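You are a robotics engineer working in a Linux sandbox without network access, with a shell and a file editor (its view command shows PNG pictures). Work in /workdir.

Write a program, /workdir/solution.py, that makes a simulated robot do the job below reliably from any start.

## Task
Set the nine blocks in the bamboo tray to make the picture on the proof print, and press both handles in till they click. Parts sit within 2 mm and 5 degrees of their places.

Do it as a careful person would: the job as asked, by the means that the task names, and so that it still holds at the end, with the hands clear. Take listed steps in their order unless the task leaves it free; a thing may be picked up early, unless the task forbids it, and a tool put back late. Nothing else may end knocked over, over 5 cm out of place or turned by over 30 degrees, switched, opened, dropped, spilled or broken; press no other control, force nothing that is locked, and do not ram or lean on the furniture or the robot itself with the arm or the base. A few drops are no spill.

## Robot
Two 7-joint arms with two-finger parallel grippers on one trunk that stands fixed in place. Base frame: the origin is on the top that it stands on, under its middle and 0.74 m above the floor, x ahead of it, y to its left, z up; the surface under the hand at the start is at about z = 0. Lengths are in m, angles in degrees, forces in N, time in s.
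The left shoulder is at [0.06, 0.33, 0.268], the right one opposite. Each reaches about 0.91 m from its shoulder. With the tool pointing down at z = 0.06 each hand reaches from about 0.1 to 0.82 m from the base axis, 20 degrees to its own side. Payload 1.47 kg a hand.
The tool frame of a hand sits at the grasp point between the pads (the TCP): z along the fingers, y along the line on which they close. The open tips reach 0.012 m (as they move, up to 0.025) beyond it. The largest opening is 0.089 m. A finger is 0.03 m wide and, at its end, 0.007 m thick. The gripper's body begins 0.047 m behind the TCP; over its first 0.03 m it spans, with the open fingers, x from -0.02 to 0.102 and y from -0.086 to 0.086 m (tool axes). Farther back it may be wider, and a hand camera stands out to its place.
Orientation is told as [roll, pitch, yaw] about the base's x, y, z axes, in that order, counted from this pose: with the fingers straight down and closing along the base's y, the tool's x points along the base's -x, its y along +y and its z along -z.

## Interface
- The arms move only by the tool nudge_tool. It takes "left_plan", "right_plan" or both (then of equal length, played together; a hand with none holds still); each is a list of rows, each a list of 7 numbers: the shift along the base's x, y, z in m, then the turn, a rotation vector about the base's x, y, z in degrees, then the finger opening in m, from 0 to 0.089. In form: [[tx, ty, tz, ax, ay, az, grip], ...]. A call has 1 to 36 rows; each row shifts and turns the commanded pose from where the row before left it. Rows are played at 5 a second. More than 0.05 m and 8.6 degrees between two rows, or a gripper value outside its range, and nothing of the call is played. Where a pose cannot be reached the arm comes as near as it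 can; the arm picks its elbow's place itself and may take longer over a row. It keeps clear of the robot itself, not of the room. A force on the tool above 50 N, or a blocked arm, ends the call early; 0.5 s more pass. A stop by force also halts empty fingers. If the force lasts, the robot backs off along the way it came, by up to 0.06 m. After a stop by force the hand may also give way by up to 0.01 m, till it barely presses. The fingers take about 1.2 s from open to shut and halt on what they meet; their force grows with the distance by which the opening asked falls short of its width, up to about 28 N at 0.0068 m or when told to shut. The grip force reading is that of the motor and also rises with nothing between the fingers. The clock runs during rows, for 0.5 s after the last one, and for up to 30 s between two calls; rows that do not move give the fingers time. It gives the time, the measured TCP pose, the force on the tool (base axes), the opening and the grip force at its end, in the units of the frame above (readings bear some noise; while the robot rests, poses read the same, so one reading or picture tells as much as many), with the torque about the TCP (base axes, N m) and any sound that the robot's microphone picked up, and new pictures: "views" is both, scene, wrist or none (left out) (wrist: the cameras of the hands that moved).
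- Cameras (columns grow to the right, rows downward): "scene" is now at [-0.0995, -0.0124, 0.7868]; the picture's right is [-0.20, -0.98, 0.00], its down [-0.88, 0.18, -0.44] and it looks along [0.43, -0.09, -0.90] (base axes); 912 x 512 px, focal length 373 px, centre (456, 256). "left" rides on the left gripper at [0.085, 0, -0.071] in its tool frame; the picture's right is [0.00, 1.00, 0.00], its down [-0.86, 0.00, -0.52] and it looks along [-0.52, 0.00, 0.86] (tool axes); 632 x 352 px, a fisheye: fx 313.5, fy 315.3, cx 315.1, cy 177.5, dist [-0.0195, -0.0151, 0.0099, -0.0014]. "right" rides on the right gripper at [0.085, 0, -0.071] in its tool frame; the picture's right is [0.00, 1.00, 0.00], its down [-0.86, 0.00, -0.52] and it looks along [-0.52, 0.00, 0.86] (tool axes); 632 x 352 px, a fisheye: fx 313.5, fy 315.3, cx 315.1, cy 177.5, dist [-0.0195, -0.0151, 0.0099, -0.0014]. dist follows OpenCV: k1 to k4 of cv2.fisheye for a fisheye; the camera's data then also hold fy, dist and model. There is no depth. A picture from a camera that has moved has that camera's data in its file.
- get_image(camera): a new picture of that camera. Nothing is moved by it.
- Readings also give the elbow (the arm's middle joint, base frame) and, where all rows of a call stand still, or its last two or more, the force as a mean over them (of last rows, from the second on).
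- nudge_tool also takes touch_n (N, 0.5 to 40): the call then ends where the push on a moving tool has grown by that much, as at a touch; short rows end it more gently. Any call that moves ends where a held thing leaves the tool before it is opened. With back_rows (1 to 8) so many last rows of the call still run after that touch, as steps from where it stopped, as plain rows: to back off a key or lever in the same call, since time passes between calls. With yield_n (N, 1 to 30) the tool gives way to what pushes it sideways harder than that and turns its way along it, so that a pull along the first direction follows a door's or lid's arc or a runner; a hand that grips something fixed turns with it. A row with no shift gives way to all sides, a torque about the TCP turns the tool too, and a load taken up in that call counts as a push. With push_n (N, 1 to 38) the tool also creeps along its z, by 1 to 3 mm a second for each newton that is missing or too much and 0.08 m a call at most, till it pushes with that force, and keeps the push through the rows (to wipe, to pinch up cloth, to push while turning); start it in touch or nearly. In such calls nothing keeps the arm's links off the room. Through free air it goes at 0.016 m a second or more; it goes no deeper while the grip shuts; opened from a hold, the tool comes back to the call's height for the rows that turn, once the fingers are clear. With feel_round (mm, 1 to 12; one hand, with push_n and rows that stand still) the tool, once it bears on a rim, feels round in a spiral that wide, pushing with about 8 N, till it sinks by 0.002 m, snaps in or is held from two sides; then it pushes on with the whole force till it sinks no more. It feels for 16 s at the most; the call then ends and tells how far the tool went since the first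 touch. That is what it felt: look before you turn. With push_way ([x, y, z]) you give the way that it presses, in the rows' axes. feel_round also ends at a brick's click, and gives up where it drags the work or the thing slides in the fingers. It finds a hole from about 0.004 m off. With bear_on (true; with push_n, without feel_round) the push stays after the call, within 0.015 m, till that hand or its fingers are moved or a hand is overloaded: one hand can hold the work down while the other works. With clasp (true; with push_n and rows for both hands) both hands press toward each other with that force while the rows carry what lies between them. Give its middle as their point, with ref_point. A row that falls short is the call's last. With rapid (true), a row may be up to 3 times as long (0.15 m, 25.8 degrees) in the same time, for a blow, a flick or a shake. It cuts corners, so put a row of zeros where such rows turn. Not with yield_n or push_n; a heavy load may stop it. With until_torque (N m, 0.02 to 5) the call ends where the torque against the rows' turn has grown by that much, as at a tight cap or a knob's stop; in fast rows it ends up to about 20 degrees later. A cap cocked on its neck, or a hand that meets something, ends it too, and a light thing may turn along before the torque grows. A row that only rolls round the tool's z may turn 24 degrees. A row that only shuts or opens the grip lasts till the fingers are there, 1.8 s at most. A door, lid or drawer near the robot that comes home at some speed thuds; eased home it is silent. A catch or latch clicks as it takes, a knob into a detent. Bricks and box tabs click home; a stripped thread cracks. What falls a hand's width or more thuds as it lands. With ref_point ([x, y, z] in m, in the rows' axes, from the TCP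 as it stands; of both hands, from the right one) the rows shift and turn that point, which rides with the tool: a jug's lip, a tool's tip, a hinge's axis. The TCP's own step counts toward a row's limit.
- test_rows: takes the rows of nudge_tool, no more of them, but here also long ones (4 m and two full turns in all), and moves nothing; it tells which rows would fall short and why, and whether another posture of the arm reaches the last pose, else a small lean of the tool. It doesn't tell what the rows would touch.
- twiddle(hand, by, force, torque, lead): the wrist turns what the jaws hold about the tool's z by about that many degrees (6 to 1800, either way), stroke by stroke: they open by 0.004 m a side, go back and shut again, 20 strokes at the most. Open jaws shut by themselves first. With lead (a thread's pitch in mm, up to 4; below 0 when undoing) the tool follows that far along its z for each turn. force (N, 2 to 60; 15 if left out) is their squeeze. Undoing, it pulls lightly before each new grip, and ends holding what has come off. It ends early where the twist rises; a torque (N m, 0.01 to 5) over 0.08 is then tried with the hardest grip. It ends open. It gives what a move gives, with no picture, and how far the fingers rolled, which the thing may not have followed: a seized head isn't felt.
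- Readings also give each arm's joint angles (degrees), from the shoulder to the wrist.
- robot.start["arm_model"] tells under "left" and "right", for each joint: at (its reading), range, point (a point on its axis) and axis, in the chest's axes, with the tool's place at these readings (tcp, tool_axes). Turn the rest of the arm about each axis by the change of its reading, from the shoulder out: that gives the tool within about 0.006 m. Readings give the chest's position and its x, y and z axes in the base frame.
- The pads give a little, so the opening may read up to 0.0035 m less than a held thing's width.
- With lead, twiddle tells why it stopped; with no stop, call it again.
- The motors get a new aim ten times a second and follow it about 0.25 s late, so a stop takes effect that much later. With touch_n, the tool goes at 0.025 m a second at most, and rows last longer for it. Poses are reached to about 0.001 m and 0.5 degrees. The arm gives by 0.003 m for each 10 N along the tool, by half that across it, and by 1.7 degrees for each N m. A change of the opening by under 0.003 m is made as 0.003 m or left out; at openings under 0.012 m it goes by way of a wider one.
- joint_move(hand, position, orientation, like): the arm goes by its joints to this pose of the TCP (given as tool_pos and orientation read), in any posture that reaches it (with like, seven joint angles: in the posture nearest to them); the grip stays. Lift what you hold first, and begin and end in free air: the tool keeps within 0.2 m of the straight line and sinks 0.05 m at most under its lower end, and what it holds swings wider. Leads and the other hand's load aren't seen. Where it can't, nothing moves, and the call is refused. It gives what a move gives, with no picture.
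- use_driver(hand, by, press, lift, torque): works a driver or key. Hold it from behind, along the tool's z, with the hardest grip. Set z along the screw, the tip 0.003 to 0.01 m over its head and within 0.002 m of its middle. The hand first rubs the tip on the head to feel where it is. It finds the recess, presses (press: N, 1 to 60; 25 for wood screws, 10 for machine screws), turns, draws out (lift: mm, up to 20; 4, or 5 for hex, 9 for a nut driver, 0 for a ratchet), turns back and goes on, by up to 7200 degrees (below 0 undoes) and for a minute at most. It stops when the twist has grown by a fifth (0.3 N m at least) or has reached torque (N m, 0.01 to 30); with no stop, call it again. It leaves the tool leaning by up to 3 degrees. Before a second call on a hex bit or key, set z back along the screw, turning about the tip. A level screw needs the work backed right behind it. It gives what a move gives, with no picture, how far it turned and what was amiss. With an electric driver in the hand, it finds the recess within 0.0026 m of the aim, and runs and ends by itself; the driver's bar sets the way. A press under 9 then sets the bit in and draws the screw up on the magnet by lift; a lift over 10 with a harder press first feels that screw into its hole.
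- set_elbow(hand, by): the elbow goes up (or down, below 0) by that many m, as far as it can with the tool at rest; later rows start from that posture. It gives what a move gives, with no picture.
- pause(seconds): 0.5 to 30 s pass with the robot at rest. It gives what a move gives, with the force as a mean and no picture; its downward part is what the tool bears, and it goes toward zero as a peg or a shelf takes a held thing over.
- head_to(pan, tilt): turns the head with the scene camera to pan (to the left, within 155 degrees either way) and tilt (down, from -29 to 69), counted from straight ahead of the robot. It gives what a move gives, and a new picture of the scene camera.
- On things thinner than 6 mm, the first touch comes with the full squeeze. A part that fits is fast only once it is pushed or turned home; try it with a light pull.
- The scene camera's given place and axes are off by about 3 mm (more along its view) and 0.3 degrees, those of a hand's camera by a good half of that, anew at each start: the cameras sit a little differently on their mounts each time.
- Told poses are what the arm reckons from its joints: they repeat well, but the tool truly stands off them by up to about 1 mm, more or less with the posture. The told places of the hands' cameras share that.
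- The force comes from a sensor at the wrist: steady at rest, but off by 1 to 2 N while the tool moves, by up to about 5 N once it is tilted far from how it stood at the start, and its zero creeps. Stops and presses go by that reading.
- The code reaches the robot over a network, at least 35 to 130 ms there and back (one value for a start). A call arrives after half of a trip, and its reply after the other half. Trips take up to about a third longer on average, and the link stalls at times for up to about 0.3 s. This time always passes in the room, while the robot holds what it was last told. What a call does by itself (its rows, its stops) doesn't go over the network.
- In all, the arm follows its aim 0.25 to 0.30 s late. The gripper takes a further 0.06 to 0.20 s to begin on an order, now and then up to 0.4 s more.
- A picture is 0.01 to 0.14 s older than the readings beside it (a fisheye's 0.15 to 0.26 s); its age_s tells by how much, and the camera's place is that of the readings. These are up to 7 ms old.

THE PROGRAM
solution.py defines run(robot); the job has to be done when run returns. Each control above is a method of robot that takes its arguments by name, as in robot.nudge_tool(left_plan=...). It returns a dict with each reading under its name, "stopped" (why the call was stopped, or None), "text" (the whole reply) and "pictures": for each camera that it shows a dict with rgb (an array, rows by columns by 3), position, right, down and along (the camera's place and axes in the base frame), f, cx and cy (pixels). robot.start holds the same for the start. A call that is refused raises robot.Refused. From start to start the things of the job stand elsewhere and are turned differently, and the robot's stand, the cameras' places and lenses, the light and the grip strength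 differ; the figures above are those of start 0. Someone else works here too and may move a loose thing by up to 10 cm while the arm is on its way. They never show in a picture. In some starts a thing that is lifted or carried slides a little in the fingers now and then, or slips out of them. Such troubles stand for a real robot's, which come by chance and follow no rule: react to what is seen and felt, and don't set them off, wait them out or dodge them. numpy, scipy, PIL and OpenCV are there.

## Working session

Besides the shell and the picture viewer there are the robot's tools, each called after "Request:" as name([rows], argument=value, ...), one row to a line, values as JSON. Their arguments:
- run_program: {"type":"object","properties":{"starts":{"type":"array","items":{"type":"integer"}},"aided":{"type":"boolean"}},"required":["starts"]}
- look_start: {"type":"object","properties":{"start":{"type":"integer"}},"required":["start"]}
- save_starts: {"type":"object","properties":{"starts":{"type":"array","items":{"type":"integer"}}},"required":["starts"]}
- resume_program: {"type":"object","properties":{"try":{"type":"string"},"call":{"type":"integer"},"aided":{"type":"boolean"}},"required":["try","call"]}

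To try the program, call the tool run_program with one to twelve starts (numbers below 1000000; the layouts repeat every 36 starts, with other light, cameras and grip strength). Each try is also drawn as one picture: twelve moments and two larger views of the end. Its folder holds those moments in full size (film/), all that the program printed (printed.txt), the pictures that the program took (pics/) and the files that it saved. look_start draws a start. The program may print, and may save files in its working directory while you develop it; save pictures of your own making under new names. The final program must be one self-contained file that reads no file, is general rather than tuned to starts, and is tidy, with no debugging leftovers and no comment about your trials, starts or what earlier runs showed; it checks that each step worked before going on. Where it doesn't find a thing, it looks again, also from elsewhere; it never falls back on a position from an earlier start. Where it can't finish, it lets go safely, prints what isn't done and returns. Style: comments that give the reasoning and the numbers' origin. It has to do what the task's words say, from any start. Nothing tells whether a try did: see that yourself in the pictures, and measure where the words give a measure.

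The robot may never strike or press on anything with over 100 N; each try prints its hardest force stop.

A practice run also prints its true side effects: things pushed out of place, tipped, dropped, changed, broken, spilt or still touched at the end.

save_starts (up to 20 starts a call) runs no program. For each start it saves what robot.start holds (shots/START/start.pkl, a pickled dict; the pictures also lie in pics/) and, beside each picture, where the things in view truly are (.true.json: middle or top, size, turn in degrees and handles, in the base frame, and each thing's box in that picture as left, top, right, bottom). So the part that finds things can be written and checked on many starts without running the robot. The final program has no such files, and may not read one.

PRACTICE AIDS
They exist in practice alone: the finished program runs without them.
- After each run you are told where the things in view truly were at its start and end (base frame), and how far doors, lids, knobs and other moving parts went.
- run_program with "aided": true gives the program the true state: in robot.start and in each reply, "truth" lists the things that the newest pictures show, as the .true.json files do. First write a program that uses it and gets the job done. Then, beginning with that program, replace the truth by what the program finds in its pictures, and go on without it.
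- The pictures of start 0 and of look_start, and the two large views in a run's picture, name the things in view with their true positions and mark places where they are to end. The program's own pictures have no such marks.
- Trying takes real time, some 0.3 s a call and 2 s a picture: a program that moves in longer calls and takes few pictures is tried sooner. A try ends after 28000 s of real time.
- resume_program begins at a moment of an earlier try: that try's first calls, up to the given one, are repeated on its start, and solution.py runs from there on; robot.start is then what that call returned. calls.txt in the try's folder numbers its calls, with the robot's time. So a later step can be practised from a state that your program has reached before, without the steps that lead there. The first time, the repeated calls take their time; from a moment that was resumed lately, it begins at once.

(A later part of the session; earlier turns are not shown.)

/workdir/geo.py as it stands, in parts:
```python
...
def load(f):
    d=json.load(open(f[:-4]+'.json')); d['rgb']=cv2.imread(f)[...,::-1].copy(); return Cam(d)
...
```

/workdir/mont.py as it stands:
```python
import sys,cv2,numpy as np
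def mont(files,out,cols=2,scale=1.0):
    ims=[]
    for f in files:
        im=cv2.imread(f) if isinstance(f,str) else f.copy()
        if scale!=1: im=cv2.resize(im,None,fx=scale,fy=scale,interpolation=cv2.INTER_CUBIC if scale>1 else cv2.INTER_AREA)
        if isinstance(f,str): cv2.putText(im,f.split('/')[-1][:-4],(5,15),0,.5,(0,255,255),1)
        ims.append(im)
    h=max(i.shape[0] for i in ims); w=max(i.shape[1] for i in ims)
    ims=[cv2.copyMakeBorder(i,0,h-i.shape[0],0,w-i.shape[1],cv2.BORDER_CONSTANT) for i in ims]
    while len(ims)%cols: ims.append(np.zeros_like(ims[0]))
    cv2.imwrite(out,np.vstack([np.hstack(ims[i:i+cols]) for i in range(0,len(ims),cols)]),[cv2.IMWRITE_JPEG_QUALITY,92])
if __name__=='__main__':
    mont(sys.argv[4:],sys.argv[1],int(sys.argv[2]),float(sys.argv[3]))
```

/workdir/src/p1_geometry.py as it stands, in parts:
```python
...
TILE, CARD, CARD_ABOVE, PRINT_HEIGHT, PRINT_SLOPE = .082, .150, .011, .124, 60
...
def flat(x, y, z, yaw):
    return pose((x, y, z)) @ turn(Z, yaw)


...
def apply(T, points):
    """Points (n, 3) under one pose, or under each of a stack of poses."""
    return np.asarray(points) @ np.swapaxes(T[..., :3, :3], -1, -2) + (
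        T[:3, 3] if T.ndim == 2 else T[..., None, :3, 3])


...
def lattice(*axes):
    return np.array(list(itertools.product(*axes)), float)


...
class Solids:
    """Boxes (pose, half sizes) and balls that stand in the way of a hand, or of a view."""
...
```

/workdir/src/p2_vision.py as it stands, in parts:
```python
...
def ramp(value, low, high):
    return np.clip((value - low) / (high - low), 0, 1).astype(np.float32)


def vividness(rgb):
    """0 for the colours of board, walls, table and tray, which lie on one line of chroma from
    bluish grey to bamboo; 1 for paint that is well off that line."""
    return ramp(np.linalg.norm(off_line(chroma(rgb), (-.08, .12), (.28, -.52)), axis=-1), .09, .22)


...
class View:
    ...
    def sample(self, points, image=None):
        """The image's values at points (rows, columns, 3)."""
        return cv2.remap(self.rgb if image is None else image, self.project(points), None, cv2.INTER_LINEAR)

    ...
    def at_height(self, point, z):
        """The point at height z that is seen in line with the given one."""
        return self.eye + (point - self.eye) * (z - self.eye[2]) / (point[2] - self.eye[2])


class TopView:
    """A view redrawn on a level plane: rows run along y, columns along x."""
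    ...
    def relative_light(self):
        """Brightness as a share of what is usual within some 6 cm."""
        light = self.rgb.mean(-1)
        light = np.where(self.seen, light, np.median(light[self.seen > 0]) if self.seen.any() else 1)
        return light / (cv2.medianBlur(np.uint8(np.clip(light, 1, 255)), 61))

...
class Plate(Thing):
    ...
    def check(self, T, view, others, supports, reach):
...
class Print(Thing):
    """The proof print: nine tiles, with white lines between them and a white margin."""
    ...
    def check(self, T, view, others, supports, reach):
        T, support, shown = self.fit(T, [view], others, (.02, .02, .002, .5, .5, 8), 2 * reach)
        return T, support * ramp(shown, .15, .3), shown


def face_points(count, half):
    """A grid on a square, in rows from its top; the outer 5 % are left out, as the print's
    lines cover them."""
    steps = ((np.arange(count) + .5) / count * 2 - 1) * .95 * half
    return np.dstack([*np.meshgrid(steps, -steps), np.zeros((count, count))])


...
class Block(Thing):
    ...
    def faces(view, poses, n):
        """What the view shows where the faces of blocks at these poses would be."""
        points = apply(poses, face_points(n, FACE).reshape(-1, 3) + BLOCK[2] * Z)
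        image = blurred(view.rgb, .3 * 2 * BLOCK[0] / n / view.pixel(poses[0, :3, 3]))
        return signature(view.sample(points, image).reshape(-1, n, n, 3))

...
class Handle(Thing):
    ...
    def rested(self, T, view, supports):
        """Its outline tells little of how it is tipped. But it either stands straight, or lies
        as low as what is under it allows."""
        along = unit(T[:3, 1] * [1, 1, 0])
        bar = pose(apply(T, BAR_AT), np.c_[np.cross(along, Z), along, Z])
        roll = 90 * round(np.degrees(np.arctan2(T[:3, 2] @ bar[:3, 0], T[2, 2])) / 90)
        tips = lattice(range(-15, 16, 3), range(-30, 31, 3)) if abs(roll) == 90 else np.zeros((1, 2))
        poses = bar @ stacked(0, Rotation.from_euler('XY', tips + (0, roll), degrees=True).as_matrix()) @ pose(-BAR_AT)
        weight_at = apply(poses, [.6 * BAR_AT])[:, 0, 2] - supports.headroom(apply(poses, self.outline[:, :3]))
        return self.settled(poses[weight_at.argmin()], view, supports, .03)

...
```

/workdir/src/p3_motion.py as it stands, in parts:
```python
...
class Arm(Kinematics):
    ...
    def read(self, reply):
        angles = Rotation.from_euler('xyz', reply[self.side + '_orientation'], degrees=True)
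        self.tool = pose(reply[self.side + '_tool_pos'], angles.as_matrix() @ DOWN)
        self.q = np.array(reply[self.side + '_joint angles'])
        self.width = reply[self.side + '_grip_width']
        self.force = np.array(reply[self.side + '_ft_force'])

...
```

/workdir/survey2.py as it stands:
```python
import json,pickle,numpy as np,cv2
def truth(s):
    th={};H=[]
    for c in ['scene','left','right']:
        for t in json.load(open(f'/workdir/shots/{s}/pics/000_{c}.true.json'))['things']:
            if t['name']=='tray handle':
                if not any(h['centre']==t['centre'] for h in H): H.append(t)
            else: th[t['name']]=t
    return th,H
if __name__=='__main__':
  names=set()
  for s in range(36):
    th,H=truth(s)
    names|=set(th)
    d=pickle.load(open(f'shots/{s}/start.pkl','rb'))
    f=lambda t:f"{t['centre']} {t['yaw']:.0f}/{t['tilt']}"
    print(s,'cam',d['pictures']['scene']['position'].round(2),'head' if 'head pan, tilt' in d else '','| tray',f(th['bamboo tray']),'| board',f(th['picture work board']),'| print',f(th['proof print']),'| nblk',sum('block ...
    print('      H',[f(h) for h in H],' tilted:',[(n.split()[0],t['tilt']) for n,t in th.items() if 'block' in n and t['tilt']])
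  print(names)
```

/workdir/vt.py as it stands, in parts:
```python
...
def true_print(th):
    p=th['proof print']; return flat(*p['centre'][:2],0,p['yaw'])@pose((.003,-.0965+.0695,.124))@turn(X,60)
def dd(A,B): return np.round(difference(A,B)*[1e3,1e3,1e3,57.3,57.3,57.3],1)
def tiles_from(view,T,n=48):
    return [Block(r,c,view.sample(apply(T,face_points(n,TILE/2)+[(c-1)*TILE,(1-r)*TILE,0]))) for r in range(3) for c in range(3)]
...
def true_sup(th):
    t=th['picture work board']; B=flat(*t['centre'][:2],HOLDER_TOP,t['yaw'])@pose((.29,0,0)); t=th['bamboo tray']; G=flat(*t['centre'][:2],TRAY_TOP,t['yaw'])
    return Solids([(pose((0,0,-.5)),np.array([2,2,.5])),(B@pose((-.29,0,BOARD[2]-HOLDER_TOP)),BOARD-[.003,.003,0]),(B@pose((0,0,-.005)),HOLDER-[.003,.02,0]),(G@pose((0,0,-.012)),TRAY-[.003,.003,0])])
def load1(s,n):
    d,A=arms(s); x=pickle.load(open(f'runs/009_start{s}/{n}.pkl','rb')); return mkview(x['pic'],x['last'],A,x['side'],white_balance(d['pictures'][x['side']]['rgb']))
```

```bash
cd /workdir && export OMP_NUM_THREADS=1 && python3 - <<'E'
p='src/p2_vision.py'; s=open(p).read()
s=s.replace("tips = lattice(range(-15, 16, 3), range(-30, 31, 3)) if abs(roll) == 90 else np.zeros((1, 2))","tips = lattice(range(-14, 15, 2), range(-30, 31, 3) if abs(roll) == 90 else [0])")
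open(p,'w').write(s)
s=open('vt.py').read().replace("HOLDER-[.003,.02,0]","HOLDER-[.003,.026,0]"); open('vt.py','w').write(s)
E
time python3 t_all.py 12 hpb && python3 t_rep.py .45 handle | tail -22; python3 t_rep.py .6 tray board pink blue white| grep -v handle
```

```text
runs/009_start1 times [0.01 1.28 0.14 0.23 0.03]
board   vis 53 found 41 | acc 50 wrong 4 | q good 0.62/0.78 | rms [1.8 1.7 1.5 0.2 0.3] close 15 [1.9 1.3 1.5 0.3 0.2]
blue    vis 36 found 32 | acc 44 wrong 3 | q good 0.85/1.00 | rms [1.6 2.  1.  2.  0.7] close 7 [0.8 1.4 0.5 1.1 0.6]
white   vis 39 found 37 | acc 54 wrong 7 | q good 0.82/1.00 | rms [2.5 2.  1.1 2.  0.8] close 10 [1.8 0.8 0.6 1.  0.4]
yellow  vis 37 found 34 | acc 53 wrong 10 | q good 0.94/1.00 | rms [2.3 2.1 0.8 1.9 0.7] close 9 [1.  2.3 0.5 0.7 0.4]
green   vis 33 found 33 | acc 45 wrong 0 | q good 0.71/1.00 | rms [2.1 2.  0.6 1.2 0.6] close 8 [1.4 1.4 0.4 0.6 0.3]
red     vis 38 found 37 | acc 57 wrong 10 | q good 0.97/1.00 | rms [2.1 1.9 0.8 1.7 0.7] close 10 [1.2 1.5 0.6 1.3 0.6]
orange  vis 31 found 31 | acc 60 wrong 21 | q good 0.95/1.00 | rms [2.  2.2 0.7 1.4 0.5] close 5 [1.5 1.  0.4 0.8 0.2]
teal    vis 32 found 31 | acc 55 wrong 1 | q good 0.84/1.00 | rms [1.4 1.8 0.6 1.4 0.5] close 18 [1.3 1.3 0.7 1.5 0.4]
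purple  vis 25 found 24 | acc 33 wrong 1 | q good 0.67/0.88 | rms [2.2 2.  0.8 1.7 0.7] close 6 [1.8 1.9 0.9 2.  0.8]
pink    vis 30 found 18 | acc 47 wrong 25 | q good 0.61/1.00 | rms [2.  2.7 1.2 2.2 0.6] close 5 [0.9 1.8 0.4 0.6 0.5]
handle  vis 78 found 72 | acc 101 wrong 5 | q good 0.51/0.74 | rms [1.9 2.  1.3 3.6 0. ] close 32 [1.7 1.2 1.  3.1 0. ]
      10 v00_survey q 0.71 sh 1.00 [-10.2  -0.8  -5.8  23.9  66.    0. ] True px 1.11
      10 v03_survey q 0.42 sh 1.00 [-13.6  -1.6  -6.3  24.   66.    0. ] True px 1.31
      13 v03_survey q 0.42 sh 1.00 [ 0.7  0.6  3.3 20.9 90.   0. ] True px 1.21
      13 v06_close_tray q 0.41 sh 1.00 [  3.3  -5.6 -10.7 112.    8.    0. ] True px 0.55
      14 v00_survey q 0.67 sh 0.76 [-4.3  8.7 -6.3  1.  89.   0. ] False px 1.60
      14 v03_survey q 0.47 sh 0.62 [-6.6  8.5 -6.   1.  89.   0. ] False px 1.83
      14 v07_close_teal q 0.41 sh 0.96 [ 0.5  0.6  9.2 90.9 89.   0. ] True px 1.06
      19 v08_close_blue q 0.38 sh 1.00 [ -9.   -7.4   0.4  -0.  114.    0. ] True px 1.12
      20 v03_survey q 0.49 sh 0.59 [-10.5   9.9  -5.8   2.   88.    0. ] False px 1.80
      25 v05_close_tray q 0.46 sh 0.75 [ 5.9 12.5  6.  -6.  90.   0. ] False px 0.91
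nohandle [0.48, 0.44, 0.41, 0.41, 0.4, 0.39, 0.37, 0.36, 0.35, 0.34]
tray    vis 42 found 38 | acc 68 wrong 5 | q good 0.72/0.84 | rms [1.5 1.9 2.  0.2 0.3] close 1 [0.9 0.5 0.9 0.2 0.2]
      1 v08_close_blue q 0.64 sh 0.76 [ 1.8 63.5 -2.2 -0.4  0.5  0.2] True px 0.83
      19 v10_survey q 0.67 sh 0.41 [ 0.  10.9  2.4 -1.3 -0.1 -0.2] False px 1.32
      25 v11_survey q 0.79 sh 0.75 [ 0.6  8.  -2.9  0.3 -0.8 -0.5] True px 1.79
      25 v13_close_red q 0.66 sh 0.68 [54.4  1.6 -2.2  0.5 -0.5 -0.6] True px 1.22
      32 v08_close_green q 0.68 sh 0.71 [-60.5   0.    0.6  -0.2  -0.1  -0.1] True px 1.09
      9 v07_close_blue q 0.52 sh 0.52 [61.  -1.4 -1.3 -0.1  0.2  0.2] True px 0.92
board   vis 53 found 38 | acc 44 wrong 1 | q good 0.67/0.79 | rms [1.8 1.6 1.5 0.2 0.2] close 14 [1.9 1.2 1.6 0.3 0.2]
      1 v01_survey q 0.39 sh 0.65 [   0.4  323.3   -0.3   -0.3    0.2 -179.9] True px 1.25
      1 v05_close_tray q 0.29 sh 0.48 [ 26.1 129.    2.    0.8  -0.4  88.1] True px 0.57
      1 v06_close_tray q 0.24 sh 0.50 [ 31.6 112.8  -0.3  -0.4   0.3 175.3] True px 0.57
      1 v08_close_blue q 0.34 sh 0.44 [ 69.1 127.5  -0.7   0.6   0.4  88.3] True px 0.67
      10 v06_close_tray q 0.37 sh 0.42 [-63.4  54.1  -4.3  -2.2  -1.3 -88.8] True px 0.74
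      14 v02_survey q 0.41 sh 0.44 [   2.7  110.7    0.9    0.2   -0.1 -180. ] True px 1.04
      19 v06_close_tray q 0.20 sh 0.49 [-9.7  5.   0.3 -0.1  0.1 -0.2] True px 0.76
      25 v05_close_tray q 0.58 sh 0.47 [ 2.1  1.8 -0.9 -0.1 -0.5  0.5] True px 0.64
      25 v08_close_blue q 0.53 sh 0.71 [ 2.9  2.8 -1.3  0.5  0.4 -0.9] True px 1.02
      3 v01_survey q 0.68 sh 0.58 [-3.5  9.   1.1  0.1  0.2 -0.2] False px 1.47
      3 v02_survey q 0.19 sh 0.37 [-87.3 189.1   0.1   0.   -0.  -82.4] True px 1.21
      31 v00_survey q 0.47 sh 0.64 [ 0.3 -0.2 -1.1  0.3 -0.6 -0.2] True px 0.92
      31 v05_close_tray q 0.21 sh 0.52 [  30.7  214.7   -0.1   -0.7    0.6 -179.3] True px 0.57
      32 v09_close_teal q 0.36 sh 0.45 [ 0.9 -0.2  0.8  0.6  0.5 -0.3] True px 0.66
      8 v02_survey q 0.21 sh 0.31 [-60.9 571.    0.2   0.1  -0.1 -91.2] True px 1.30
      9 v01_survey q 0.32 sh 0.55 [   2.7    2.6    0.2   -0.2   -0.4 -179.9] True px 1.12
blue    vis 36 found 32 | acc 43 wrong 2 | q good 0.85/1.00 | rms [1.6 2.  1.  2.  0.7] close 7 [0.8 1.4 0.5 1.1 0.6]
      10 v00_survey q 1.00 sh 1.00 [-1.8 -1.2  4.9 10.3  0.  -1.1] True px 0.95
      13 v01_survey q 0.35 sh 1.00 [ 2.4  1.2  4.7  9.5  0.  -1.3] True px 0.95
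      13 v08_survey q 0.24 sh 0.99 [ 8.2  9.6  7.3 17.   0.  11.8] True px 1.17
      20 v05_close_tray q 0.94 sh 1.00 [-7.2 -1.5  0.2  0.7  0.   0.5] True px 1.25
white   vis 39 found 37 | acc 53 wrong 7 | q good 0.87/1.00 | rms [2.5 1.9 1.  2.  0.8] close 10 [1.8 0.8 0.6 1.  0.4]
      1 v09_survey q 0.70 sh 0.73 [-0.1  2.5  5.5  9.9  0.  -0.2] False px 0.95
      10 v14_close_orange q 0.73 sh 0.88 [-16.1  -3.1   3.2   7.8   0.   13.5] False px 1.15
      25 v11_survey q 1.00 sh 1.00 [ 0.   7.6  0.  -0.3 22.  -0.5] True px 1.36
      32 v11_survey q 0.79 sh 0.67 [-12.2  10.3   3.8   9.4   0.    6.7] False px 1.53
      32 v12_survey q 1.00 sh 1.00 [7.5 8.1 1.1 2.8 0.  0.3] True px 1.55
      8 v13_close_red q 0.73 sh 1.00 [-8.1 -4.2  0.4  1.4  0.  -0.3] True px 1.40
      9 v12_close_yellow q 0.85 sh 1.00 [ 4.8 -7.3  0.8  1.7  0.  -2.3] True px 1.20
yellow  vis 37 found 34 | acc 46 wrong 3 | q good 0.94/1.00 | rms [2.3 2.1 0.8 1.9 0.7] close 9 [1.  2.3 0.5 0.7 0.4]
green   vis 33 found 33 | acc 43 wrong 0 | q good 0.90/1.00 | rms [2.1 2.  0.6 1.2 0.5] close 8 [1.4 1.4 0.4 0.6 0.3]
red     vis 38 found 37 | acc 50 wrong 4 | q good 0.97/1.00 | rms [2.  1.8 0.7 1.5 0.7] close 10 [1.2 1.5 0.6 1.3 0.6]
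orange  vis 31 found 30 | acc 41 wrong 3 | q good 0.97/1.00 | rms [2.  2.2 0.7 1.3 0.5] close 5 [1.5 1.  0.4 0.8 0.2]
teal    vis 32 found 31 | acc 52 wrong 1 | q good 0.90/1.00 | rms [1.5 1.7 0.6 1.4 0.4] close 18 [1.3 1.3 0.7 1.5 0.4]
purple  vis 25 found 24 | acc 30 wrong 0 | q good 0.71/0.90 | rms [2.1 2.1 0.8 1.7 0.7] close 6 [1.8 1.9 0.9 2.  0.8]
pink    vis 30 found 16 | acc 24 wrong 5 | q good 0.96/1.00 | rms [2.  2.5 1.2 2.4 0.6] close 4 [0.9 1.6 0.4 0.6 0.5]
      14 v08_survey q 0.59 sh 1.00 [ 1.5  0.1  5.8 15.4  0.  -2.2] True px 0.98
      14 v09_survey q 0.64 sh 1.00 [-10.8  -5.6   8.8  17.    0.   -3.4] True px 1.41
      14 v12_close_white q 0.58 sh 1.00 [ 2.6  1.3  0.1  0.6  0.  -0.1] True px 0.92
      19 v01_survey q 0.60 sh 1.00 [ -3.5 -10.6   8.   15.9   0.  126. ] True px 1.74
      19 v09_survey q 0.54 sh 1.00 [ -6.5  -3.4   2.1   3.5   0.  135.6] True px 1.30
      19 v11_survey q 0.49 sh 1.00 [ -4.   -3.1   7.8  18.7   0.  135.2] True px 1.04
      31 v01_survey q 0.60 sh 0.71 [-18.8 -12.5   9.5  18.3   0.   30.6] False px 1.46
      31 v08_close_purple q 0.54 sh 1.00 [ -4.6 -11.8   5.   12.8   0.  146.6] True px 0.81
      31 v09_survey q 0.51 sh 1.00 [-20.1  20.8   8.   17.2   0.  -27.6] True px 1.34
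      31 v11_survey q 0.53 sh 1.00 [ -1.9  12.    7.1  15.1   0.  -26.8] True px 1.25
      31 v13_close_red q 0.68 sh 1.00 [-34.6  -9.   10.   21.7   0.    2. ] True px 1.15
      31 v14_close_pink q 0.58 sh 1.00 [-1.  -2.3  0.   0.5  0.  -0.3] True px 0.61
      32 v01_survey q 0.53 sh 1.00 [ -1.7 -10.7   3.5   4.3  13.   39.9] True px 1.05
      32 v07_close_pink q 0.43 sh 1.00 [  3.2   2.6   2.1   4.6  13.  133. ] True px 0.59
      8 v01_survey q 0.57 sh 1.00 [ -2.6  11.6   5.8  12.5   0.  -26.7] True px 1.33
      8 v02_survey q 0.47 sh 1.00 [  4.6  -3.4   6.8  14.8   0.  141.7] True px 1.04
      8 v03_survey q 0.65 sh 1.00 [ 23.1 -11.2  11.4  22.4   0.  109.2] True px 1.76
      8 v08_close_green q 0.42 sh 0.79 [ -3.4  12.3   8.6  18.    0.  -24.1] True px 1.05
real	4m38.978s
user	8m59.601s
sys	0m7.128s
```

```bash
cd /workdir && export OMP_NUM_THREADS=1 && cat > t_b3.py <<'E'
from vt import *
ims=[]
for s,n in[(31,'v14_close_pink'),(32,'v07_close_pink'),(8,'v02_survey'),(19,'v11_survey')]:
    th,H=truth(s); sup=true_sup(th)
    pv=load1(s,sorted(glob.glob(f'runs/009_start{s}/*print.pkl'))[0].split('/')[-1][:-4]); v=load1(s,n)
    P=Print(); P.pose,q,sh=P.check(true_print(th),pv,Solids(),None,.005); b=tiles_from(pv,P.pose)[8]
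    t=th['pink picture block']; G=flat(*t['centre'],t['yaw']); T,q,sh=b.check(G,v,Solids(),sup,.005)
    print(s,n,q,dd(G,T),b.fit(T,[v],Solids(),(.01,.01,.006,10,10,10),.002)[1],[(b.looks[k]@b.faces(v,T[None],k)[0]).round(2) for k in(10,24)])
    top=TopView(v,.022,Solids()); paint=np.maximum(vividness(top.rgb), ramp(top.relative_light(), 1.2, 1.4))
    i=np.unravel_index(np.linalg.norm(top.points-v.at_height(G[:3,3],.022),axis=-1).argmin(),paint.shape)
    pts=face_points(200,.03/.95)
    ims+=[np.uint8(np.clip(v.sample(apply(T,pts+[0,0,.006])),0,255))[...,::-1],np.uint8(np.clip(pv.sample(apply(P.pose,pts*TILE/.046+[TILE,-TILE,0])),0,255))[...,::-1],
      cv2.resize(np.uint8(np.dstack([np.pad(paint,30)[i[0]:i[0]+60,i[1]:i[1]+60]*255]*3)),(200,200))]
mont(ims,'tmp/a.jpg',6)
E
python3 t_b3.py
```

```text
31 v14_close_pink 0.58007216 [-0.9 -2.4  0.4 -0.1 -0.8 -0.5] 0.8357056294155973 [array([0.76, 0.42, 0.54, 0.41], dtype=float32), array([0.76, 0.41, 0.49, 0.4 ], dtype=float32)]
32 v07_close_pink 0.38965386 [ 0.1 -0.5  0.5 -0.8 14.3 -0.2] 0.8355471027695862 [array([0.64, 0.49, 0.35, 0.43], dtype=float32), array([0.67, 0.47, 0.34, 0.41], dtype=float32)]
8 v02_survey 0.36774212 [ 0.9 -1.2  0.4 -1.2  0.  -0.2] 0.8835535278136429 [array([0.63, 0.51, 0.37, 0.46], dtype=float32), array([0.66, 0.48, 0.37, 0.44], dtype=float32)]
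19 v11_survey 0.45226762 [ 0.1 -3.1  0.8 -0.9 -1.3 -0.7] 0.9248154013084123 [array([0.69, 0.48, 0.42, 0.47], dtype=float32), array([0.71, 0.47, 0.41, 0.46], dtype=float32)]
```

View /workdir/tmp/a.jpg

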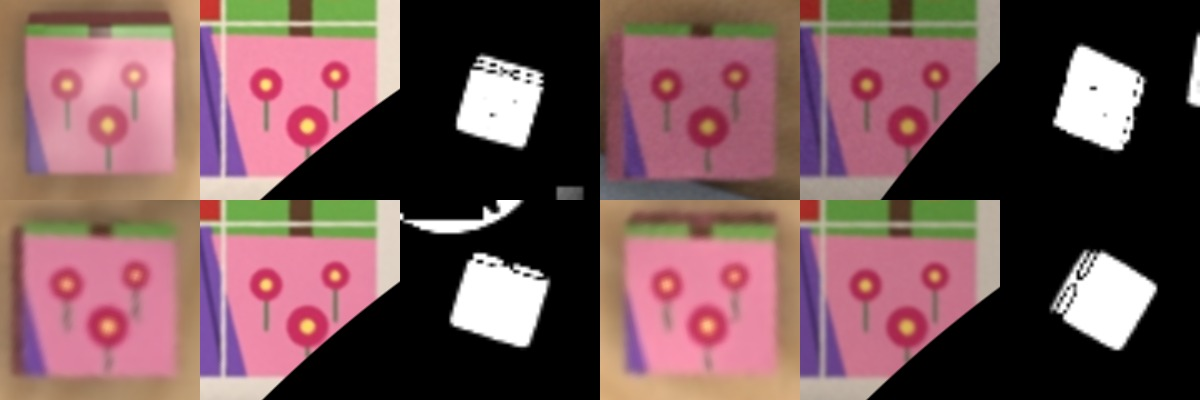

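```bash
cd /workdir && for s in 9 13; do echo == $s; cat runs/009_start$s/printed.txt | cut -c1-300; grep -n -i -B2 -A1 "refus" runs/009_start$s/calls.txt | cut -c1-400; done; head -5 runs/009_start9/calls.txt | cut -c1-300
```

```text
== 9
go right [ 0.387 -0.4    0.215] nodes 2 q [  13.   -3.  -35.  122.   12.   89. -110.] err [-8.  0.  8.  0.  0.  0. -0.] dt 2.0 [-0.7 -0.1 -0.3 -0.1  0.1 -0.1]
no close look at tray handle
TROUBLE joint_move was refused: it found no way there; nothing moved
time 59.4
== 13
TROUBLE joint_move was refused: it found no way there; nothing moved
time 74.1
1 1.2 s nudge_tool
2 2.4 s nudge_tool
3 3.9 s joint_move
4 5.9 s joint_move
5 7.0 s pause
```

```bash
cd /workdir && export OMP_NUM_THREADS=1 && ls runs/009_start9/*.pkl runs/009_start13/*.pkl | xargs -n1 basename | tr '\n' ' '; tail -22 runs/009_start9/calls.txt | tr '\n' ';'; echo; tail -32 runs/009_start13/calls.txt | tr '\n' ';'; python3 - <<'E'
from vt import *
for s in (9,13):
    th,H=truth(s); print(s,[(n.split()[0],t['centre'],t['yaw'],t['tilt']) for n,t in th.items() if 'block' in n])
    for f in sorted(glob.glob(f'runs/009_start{s}/v*.pkl'))[-7:]:
        x=pickle.load(open(f,'rb')); print(f[-20:],x['side'],x['last']['time'],x['last'][x['side']+'_tool_pos'],x['last'][x['side']+'_joint angles'])
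E
```

```text
v00_survey.pkl v01_survey.pkl v02_survey.pkl v03_survey.pkl v04_print.pkl v05_close_tray.pkl v06_close_tray.pkl v07_close_green.pkl v08_survey.pkl v09_survey.pkl v10_survey.pkl v11_print.pkl v00_survey.pkl v01_survey.pkl v02_survey.pkl v03_survey.pkl v04_print.pkl v05_close_tray.pkl v06_close_teal.pkl v07_close_blue.pkl v08_survey.pkl v09_survey.pkl v10_survey.pkl v11_print.pkl v12_close_yellow.pkl 30 33.1 s joint_move;31 35.2 s joint_move;32 37.1 s joint_move;33 39.8 s joint_move;34 40.9 s pause;35 40.9 s get_image;36 42.6 s joint_move;37 43.7 s pause;38 43.7 s get_image;39 45.5 s joint_move;40 46.5 s pause;41 46.6 s get_image;42 48.2 s joint_move;43 50.2 s joint_move;44 51.2 s pause;45 51.2 s get_image;46 53.2 s nudge_tool;47 55.0 s joint_move;48 56.1 s pause;49 56.1 s get_image;50 57.8 s joint_move;51 59.4 s joint_move;
21 31.2 s pause;22 31.3 s get_image;23 32.7 s nudge_tool;24 35.5 s joint_move;25 36.5 s pause;26 36.6 s get_image;27 39.0 s joint_move;28 40.1 s pause;29 40.2 s get_image;30 42.9 s joint_move;31 45.3 s joint_move;32 46.4 s pause;33 46.5 s get_image;34 49.0 s joint_move;35 51.3 s joint_move;36 53.5 s joint_move;37 55.2 s joint_move;38 56.2 s pause;39 56.3 s get_image;40 58.3 s joint_move;41 59.4 s pause;42 59.5 s get_image;43 61.7 s joint_move;44 62.8 s pause;45 62.9 s get_image;46 64.9 s joint_move;47 66.8 s joint_move;48 67.9 s pause;49 68.0 s get_image;50 69.4 s nudge_tool;51 71.9 s joint_move;52 74.1 s joint_move;9 [('blue', [0.132, -0.12, 0.016], -34.0, 20), ('white', [0.191, 0.285, 0.017], 80.0, 0), ('yellow', [0.409, 0.088, 0.012], -106.0, 12), ('green', [0.117, -0.231, 0.012], 103.0, 15), ('red', [0.23, 0.131, 0.017], 104.0, 0), ('orange', [0.46, 0.237, 0.006], -152.0, 0), ('teal', [0.404, -0.257, 0.012], -7.0, 15), ('purple', [0.023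, 0.112, 0.006], -46.0, 0), ('pink', [0.269, 0.293, 0.017], 109.0, 0)]
9/v06_close_teal.pkl right 27.8 [0.4042, -0.2568, 0.1069] [44.7, -12.9, -33.3, 150.6, -11.2, 40.8, -62.4]
9/v07_close_blue.pkl right 30.6 [0.1319, -0.12, 0.106] [67.6, -43.7, 4.5, 174.0, 4.0, 49.8, -77.7]
tart9/v08_survey.pkl left 40.9 [0.3864, 0.3003, 0.2144] [85.2, -62.1, -73.5, 127.3, -27.1, 89.0, -51.9]
tart9/v09_survey.pkl left 43.7 [0.1753, 0.1257, 0.215] [104.3, -55.7, -54.6, 148.1, -12.8, 82.3, -56.0]
tart9/v10_survey.pkl left 46.5 [0.4531, 0.2204, 0.2335] [104.7, -51.2, -68.6, 123.8, -45.8, 84.3, -83.5]
start9/v11_print.pkl left 51.2 [0.3834, -0.0757, 0.2684] [123.9, -8.0, -59.3, 122.8, -50.8, 53.7, -86.8]
v12_close_yellow.pkl left 56.1 [0.409, 0.0878, 0.1064] [131.7, -21.0, -95.9, 135.2, -29.4, 46.2, -49.4]
13 [('blue', [0.371, -0.062, 0.017], 173.0, 0), ('white', [0.174, 0.393, 0.014], 10.0, 19), ('yellow', [0.359, 0.464, 0.013], -72.0, 16), ('green', [0.13, -0.134, 0.006], -177.0, 0), ('red', [0.482, 0.409, 0.006], -124.0, 0), ('orange', [0.113, 0.02, 0.006], -152.0, 0), ('teal', [0.24, -0.104, 0.017], 82.0, 0), ('purple', [0.457, 0.278, 0.012], -162.0, 13), ('pink', [0.214, 0.323, 0.017], -4.0, 0)]
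3/v05_close_tray.pkl right 36.5 [0.4229, -0.1776, 0.1065] [-3.5, -3.6, 26.3, 142.7, 2.7, 40.5, -66.6]
3/v06_close_tray.pkl right 40.1 [0.3261, -0.2507, 0.1062] [-2.5, -29.0, 21.5, 164.4, 14.7, 43.6, -97.3]
/v07_close_green.pkl right 46.4 [0.1296, -0.1341, 0.1065] [-0.6, -22.0, 58.0, 151.1, -153.2, -44.4, -147.4]
art13/v08_survey.pkl left 56.2 [0.3266, 0.1521, 0.2135] [-35.2, -45.6, 71.9, 131.5, 13.4, 80.8, 63.0]
art13/v09_survey.pkl left 59.4 [0.1662, 0.0998, 0.2145] [-23.4, -50.4, 66.6, 130.9, 31.5, 107.2, 106.1]
art13/v10_survey.pkl left 62.8 [0.3845, 0.1573, 0.1955] [-25.5, -53.4, 73.2, 149.1, 7.6, 46.2, 78.1]
tart13/v11_print.pkl left 67.9 [0.4281, 0.1158, 0.2555] [-39.9, -37.0, 46.8, 143.1, -107.2, -35.2, -5.1]
```

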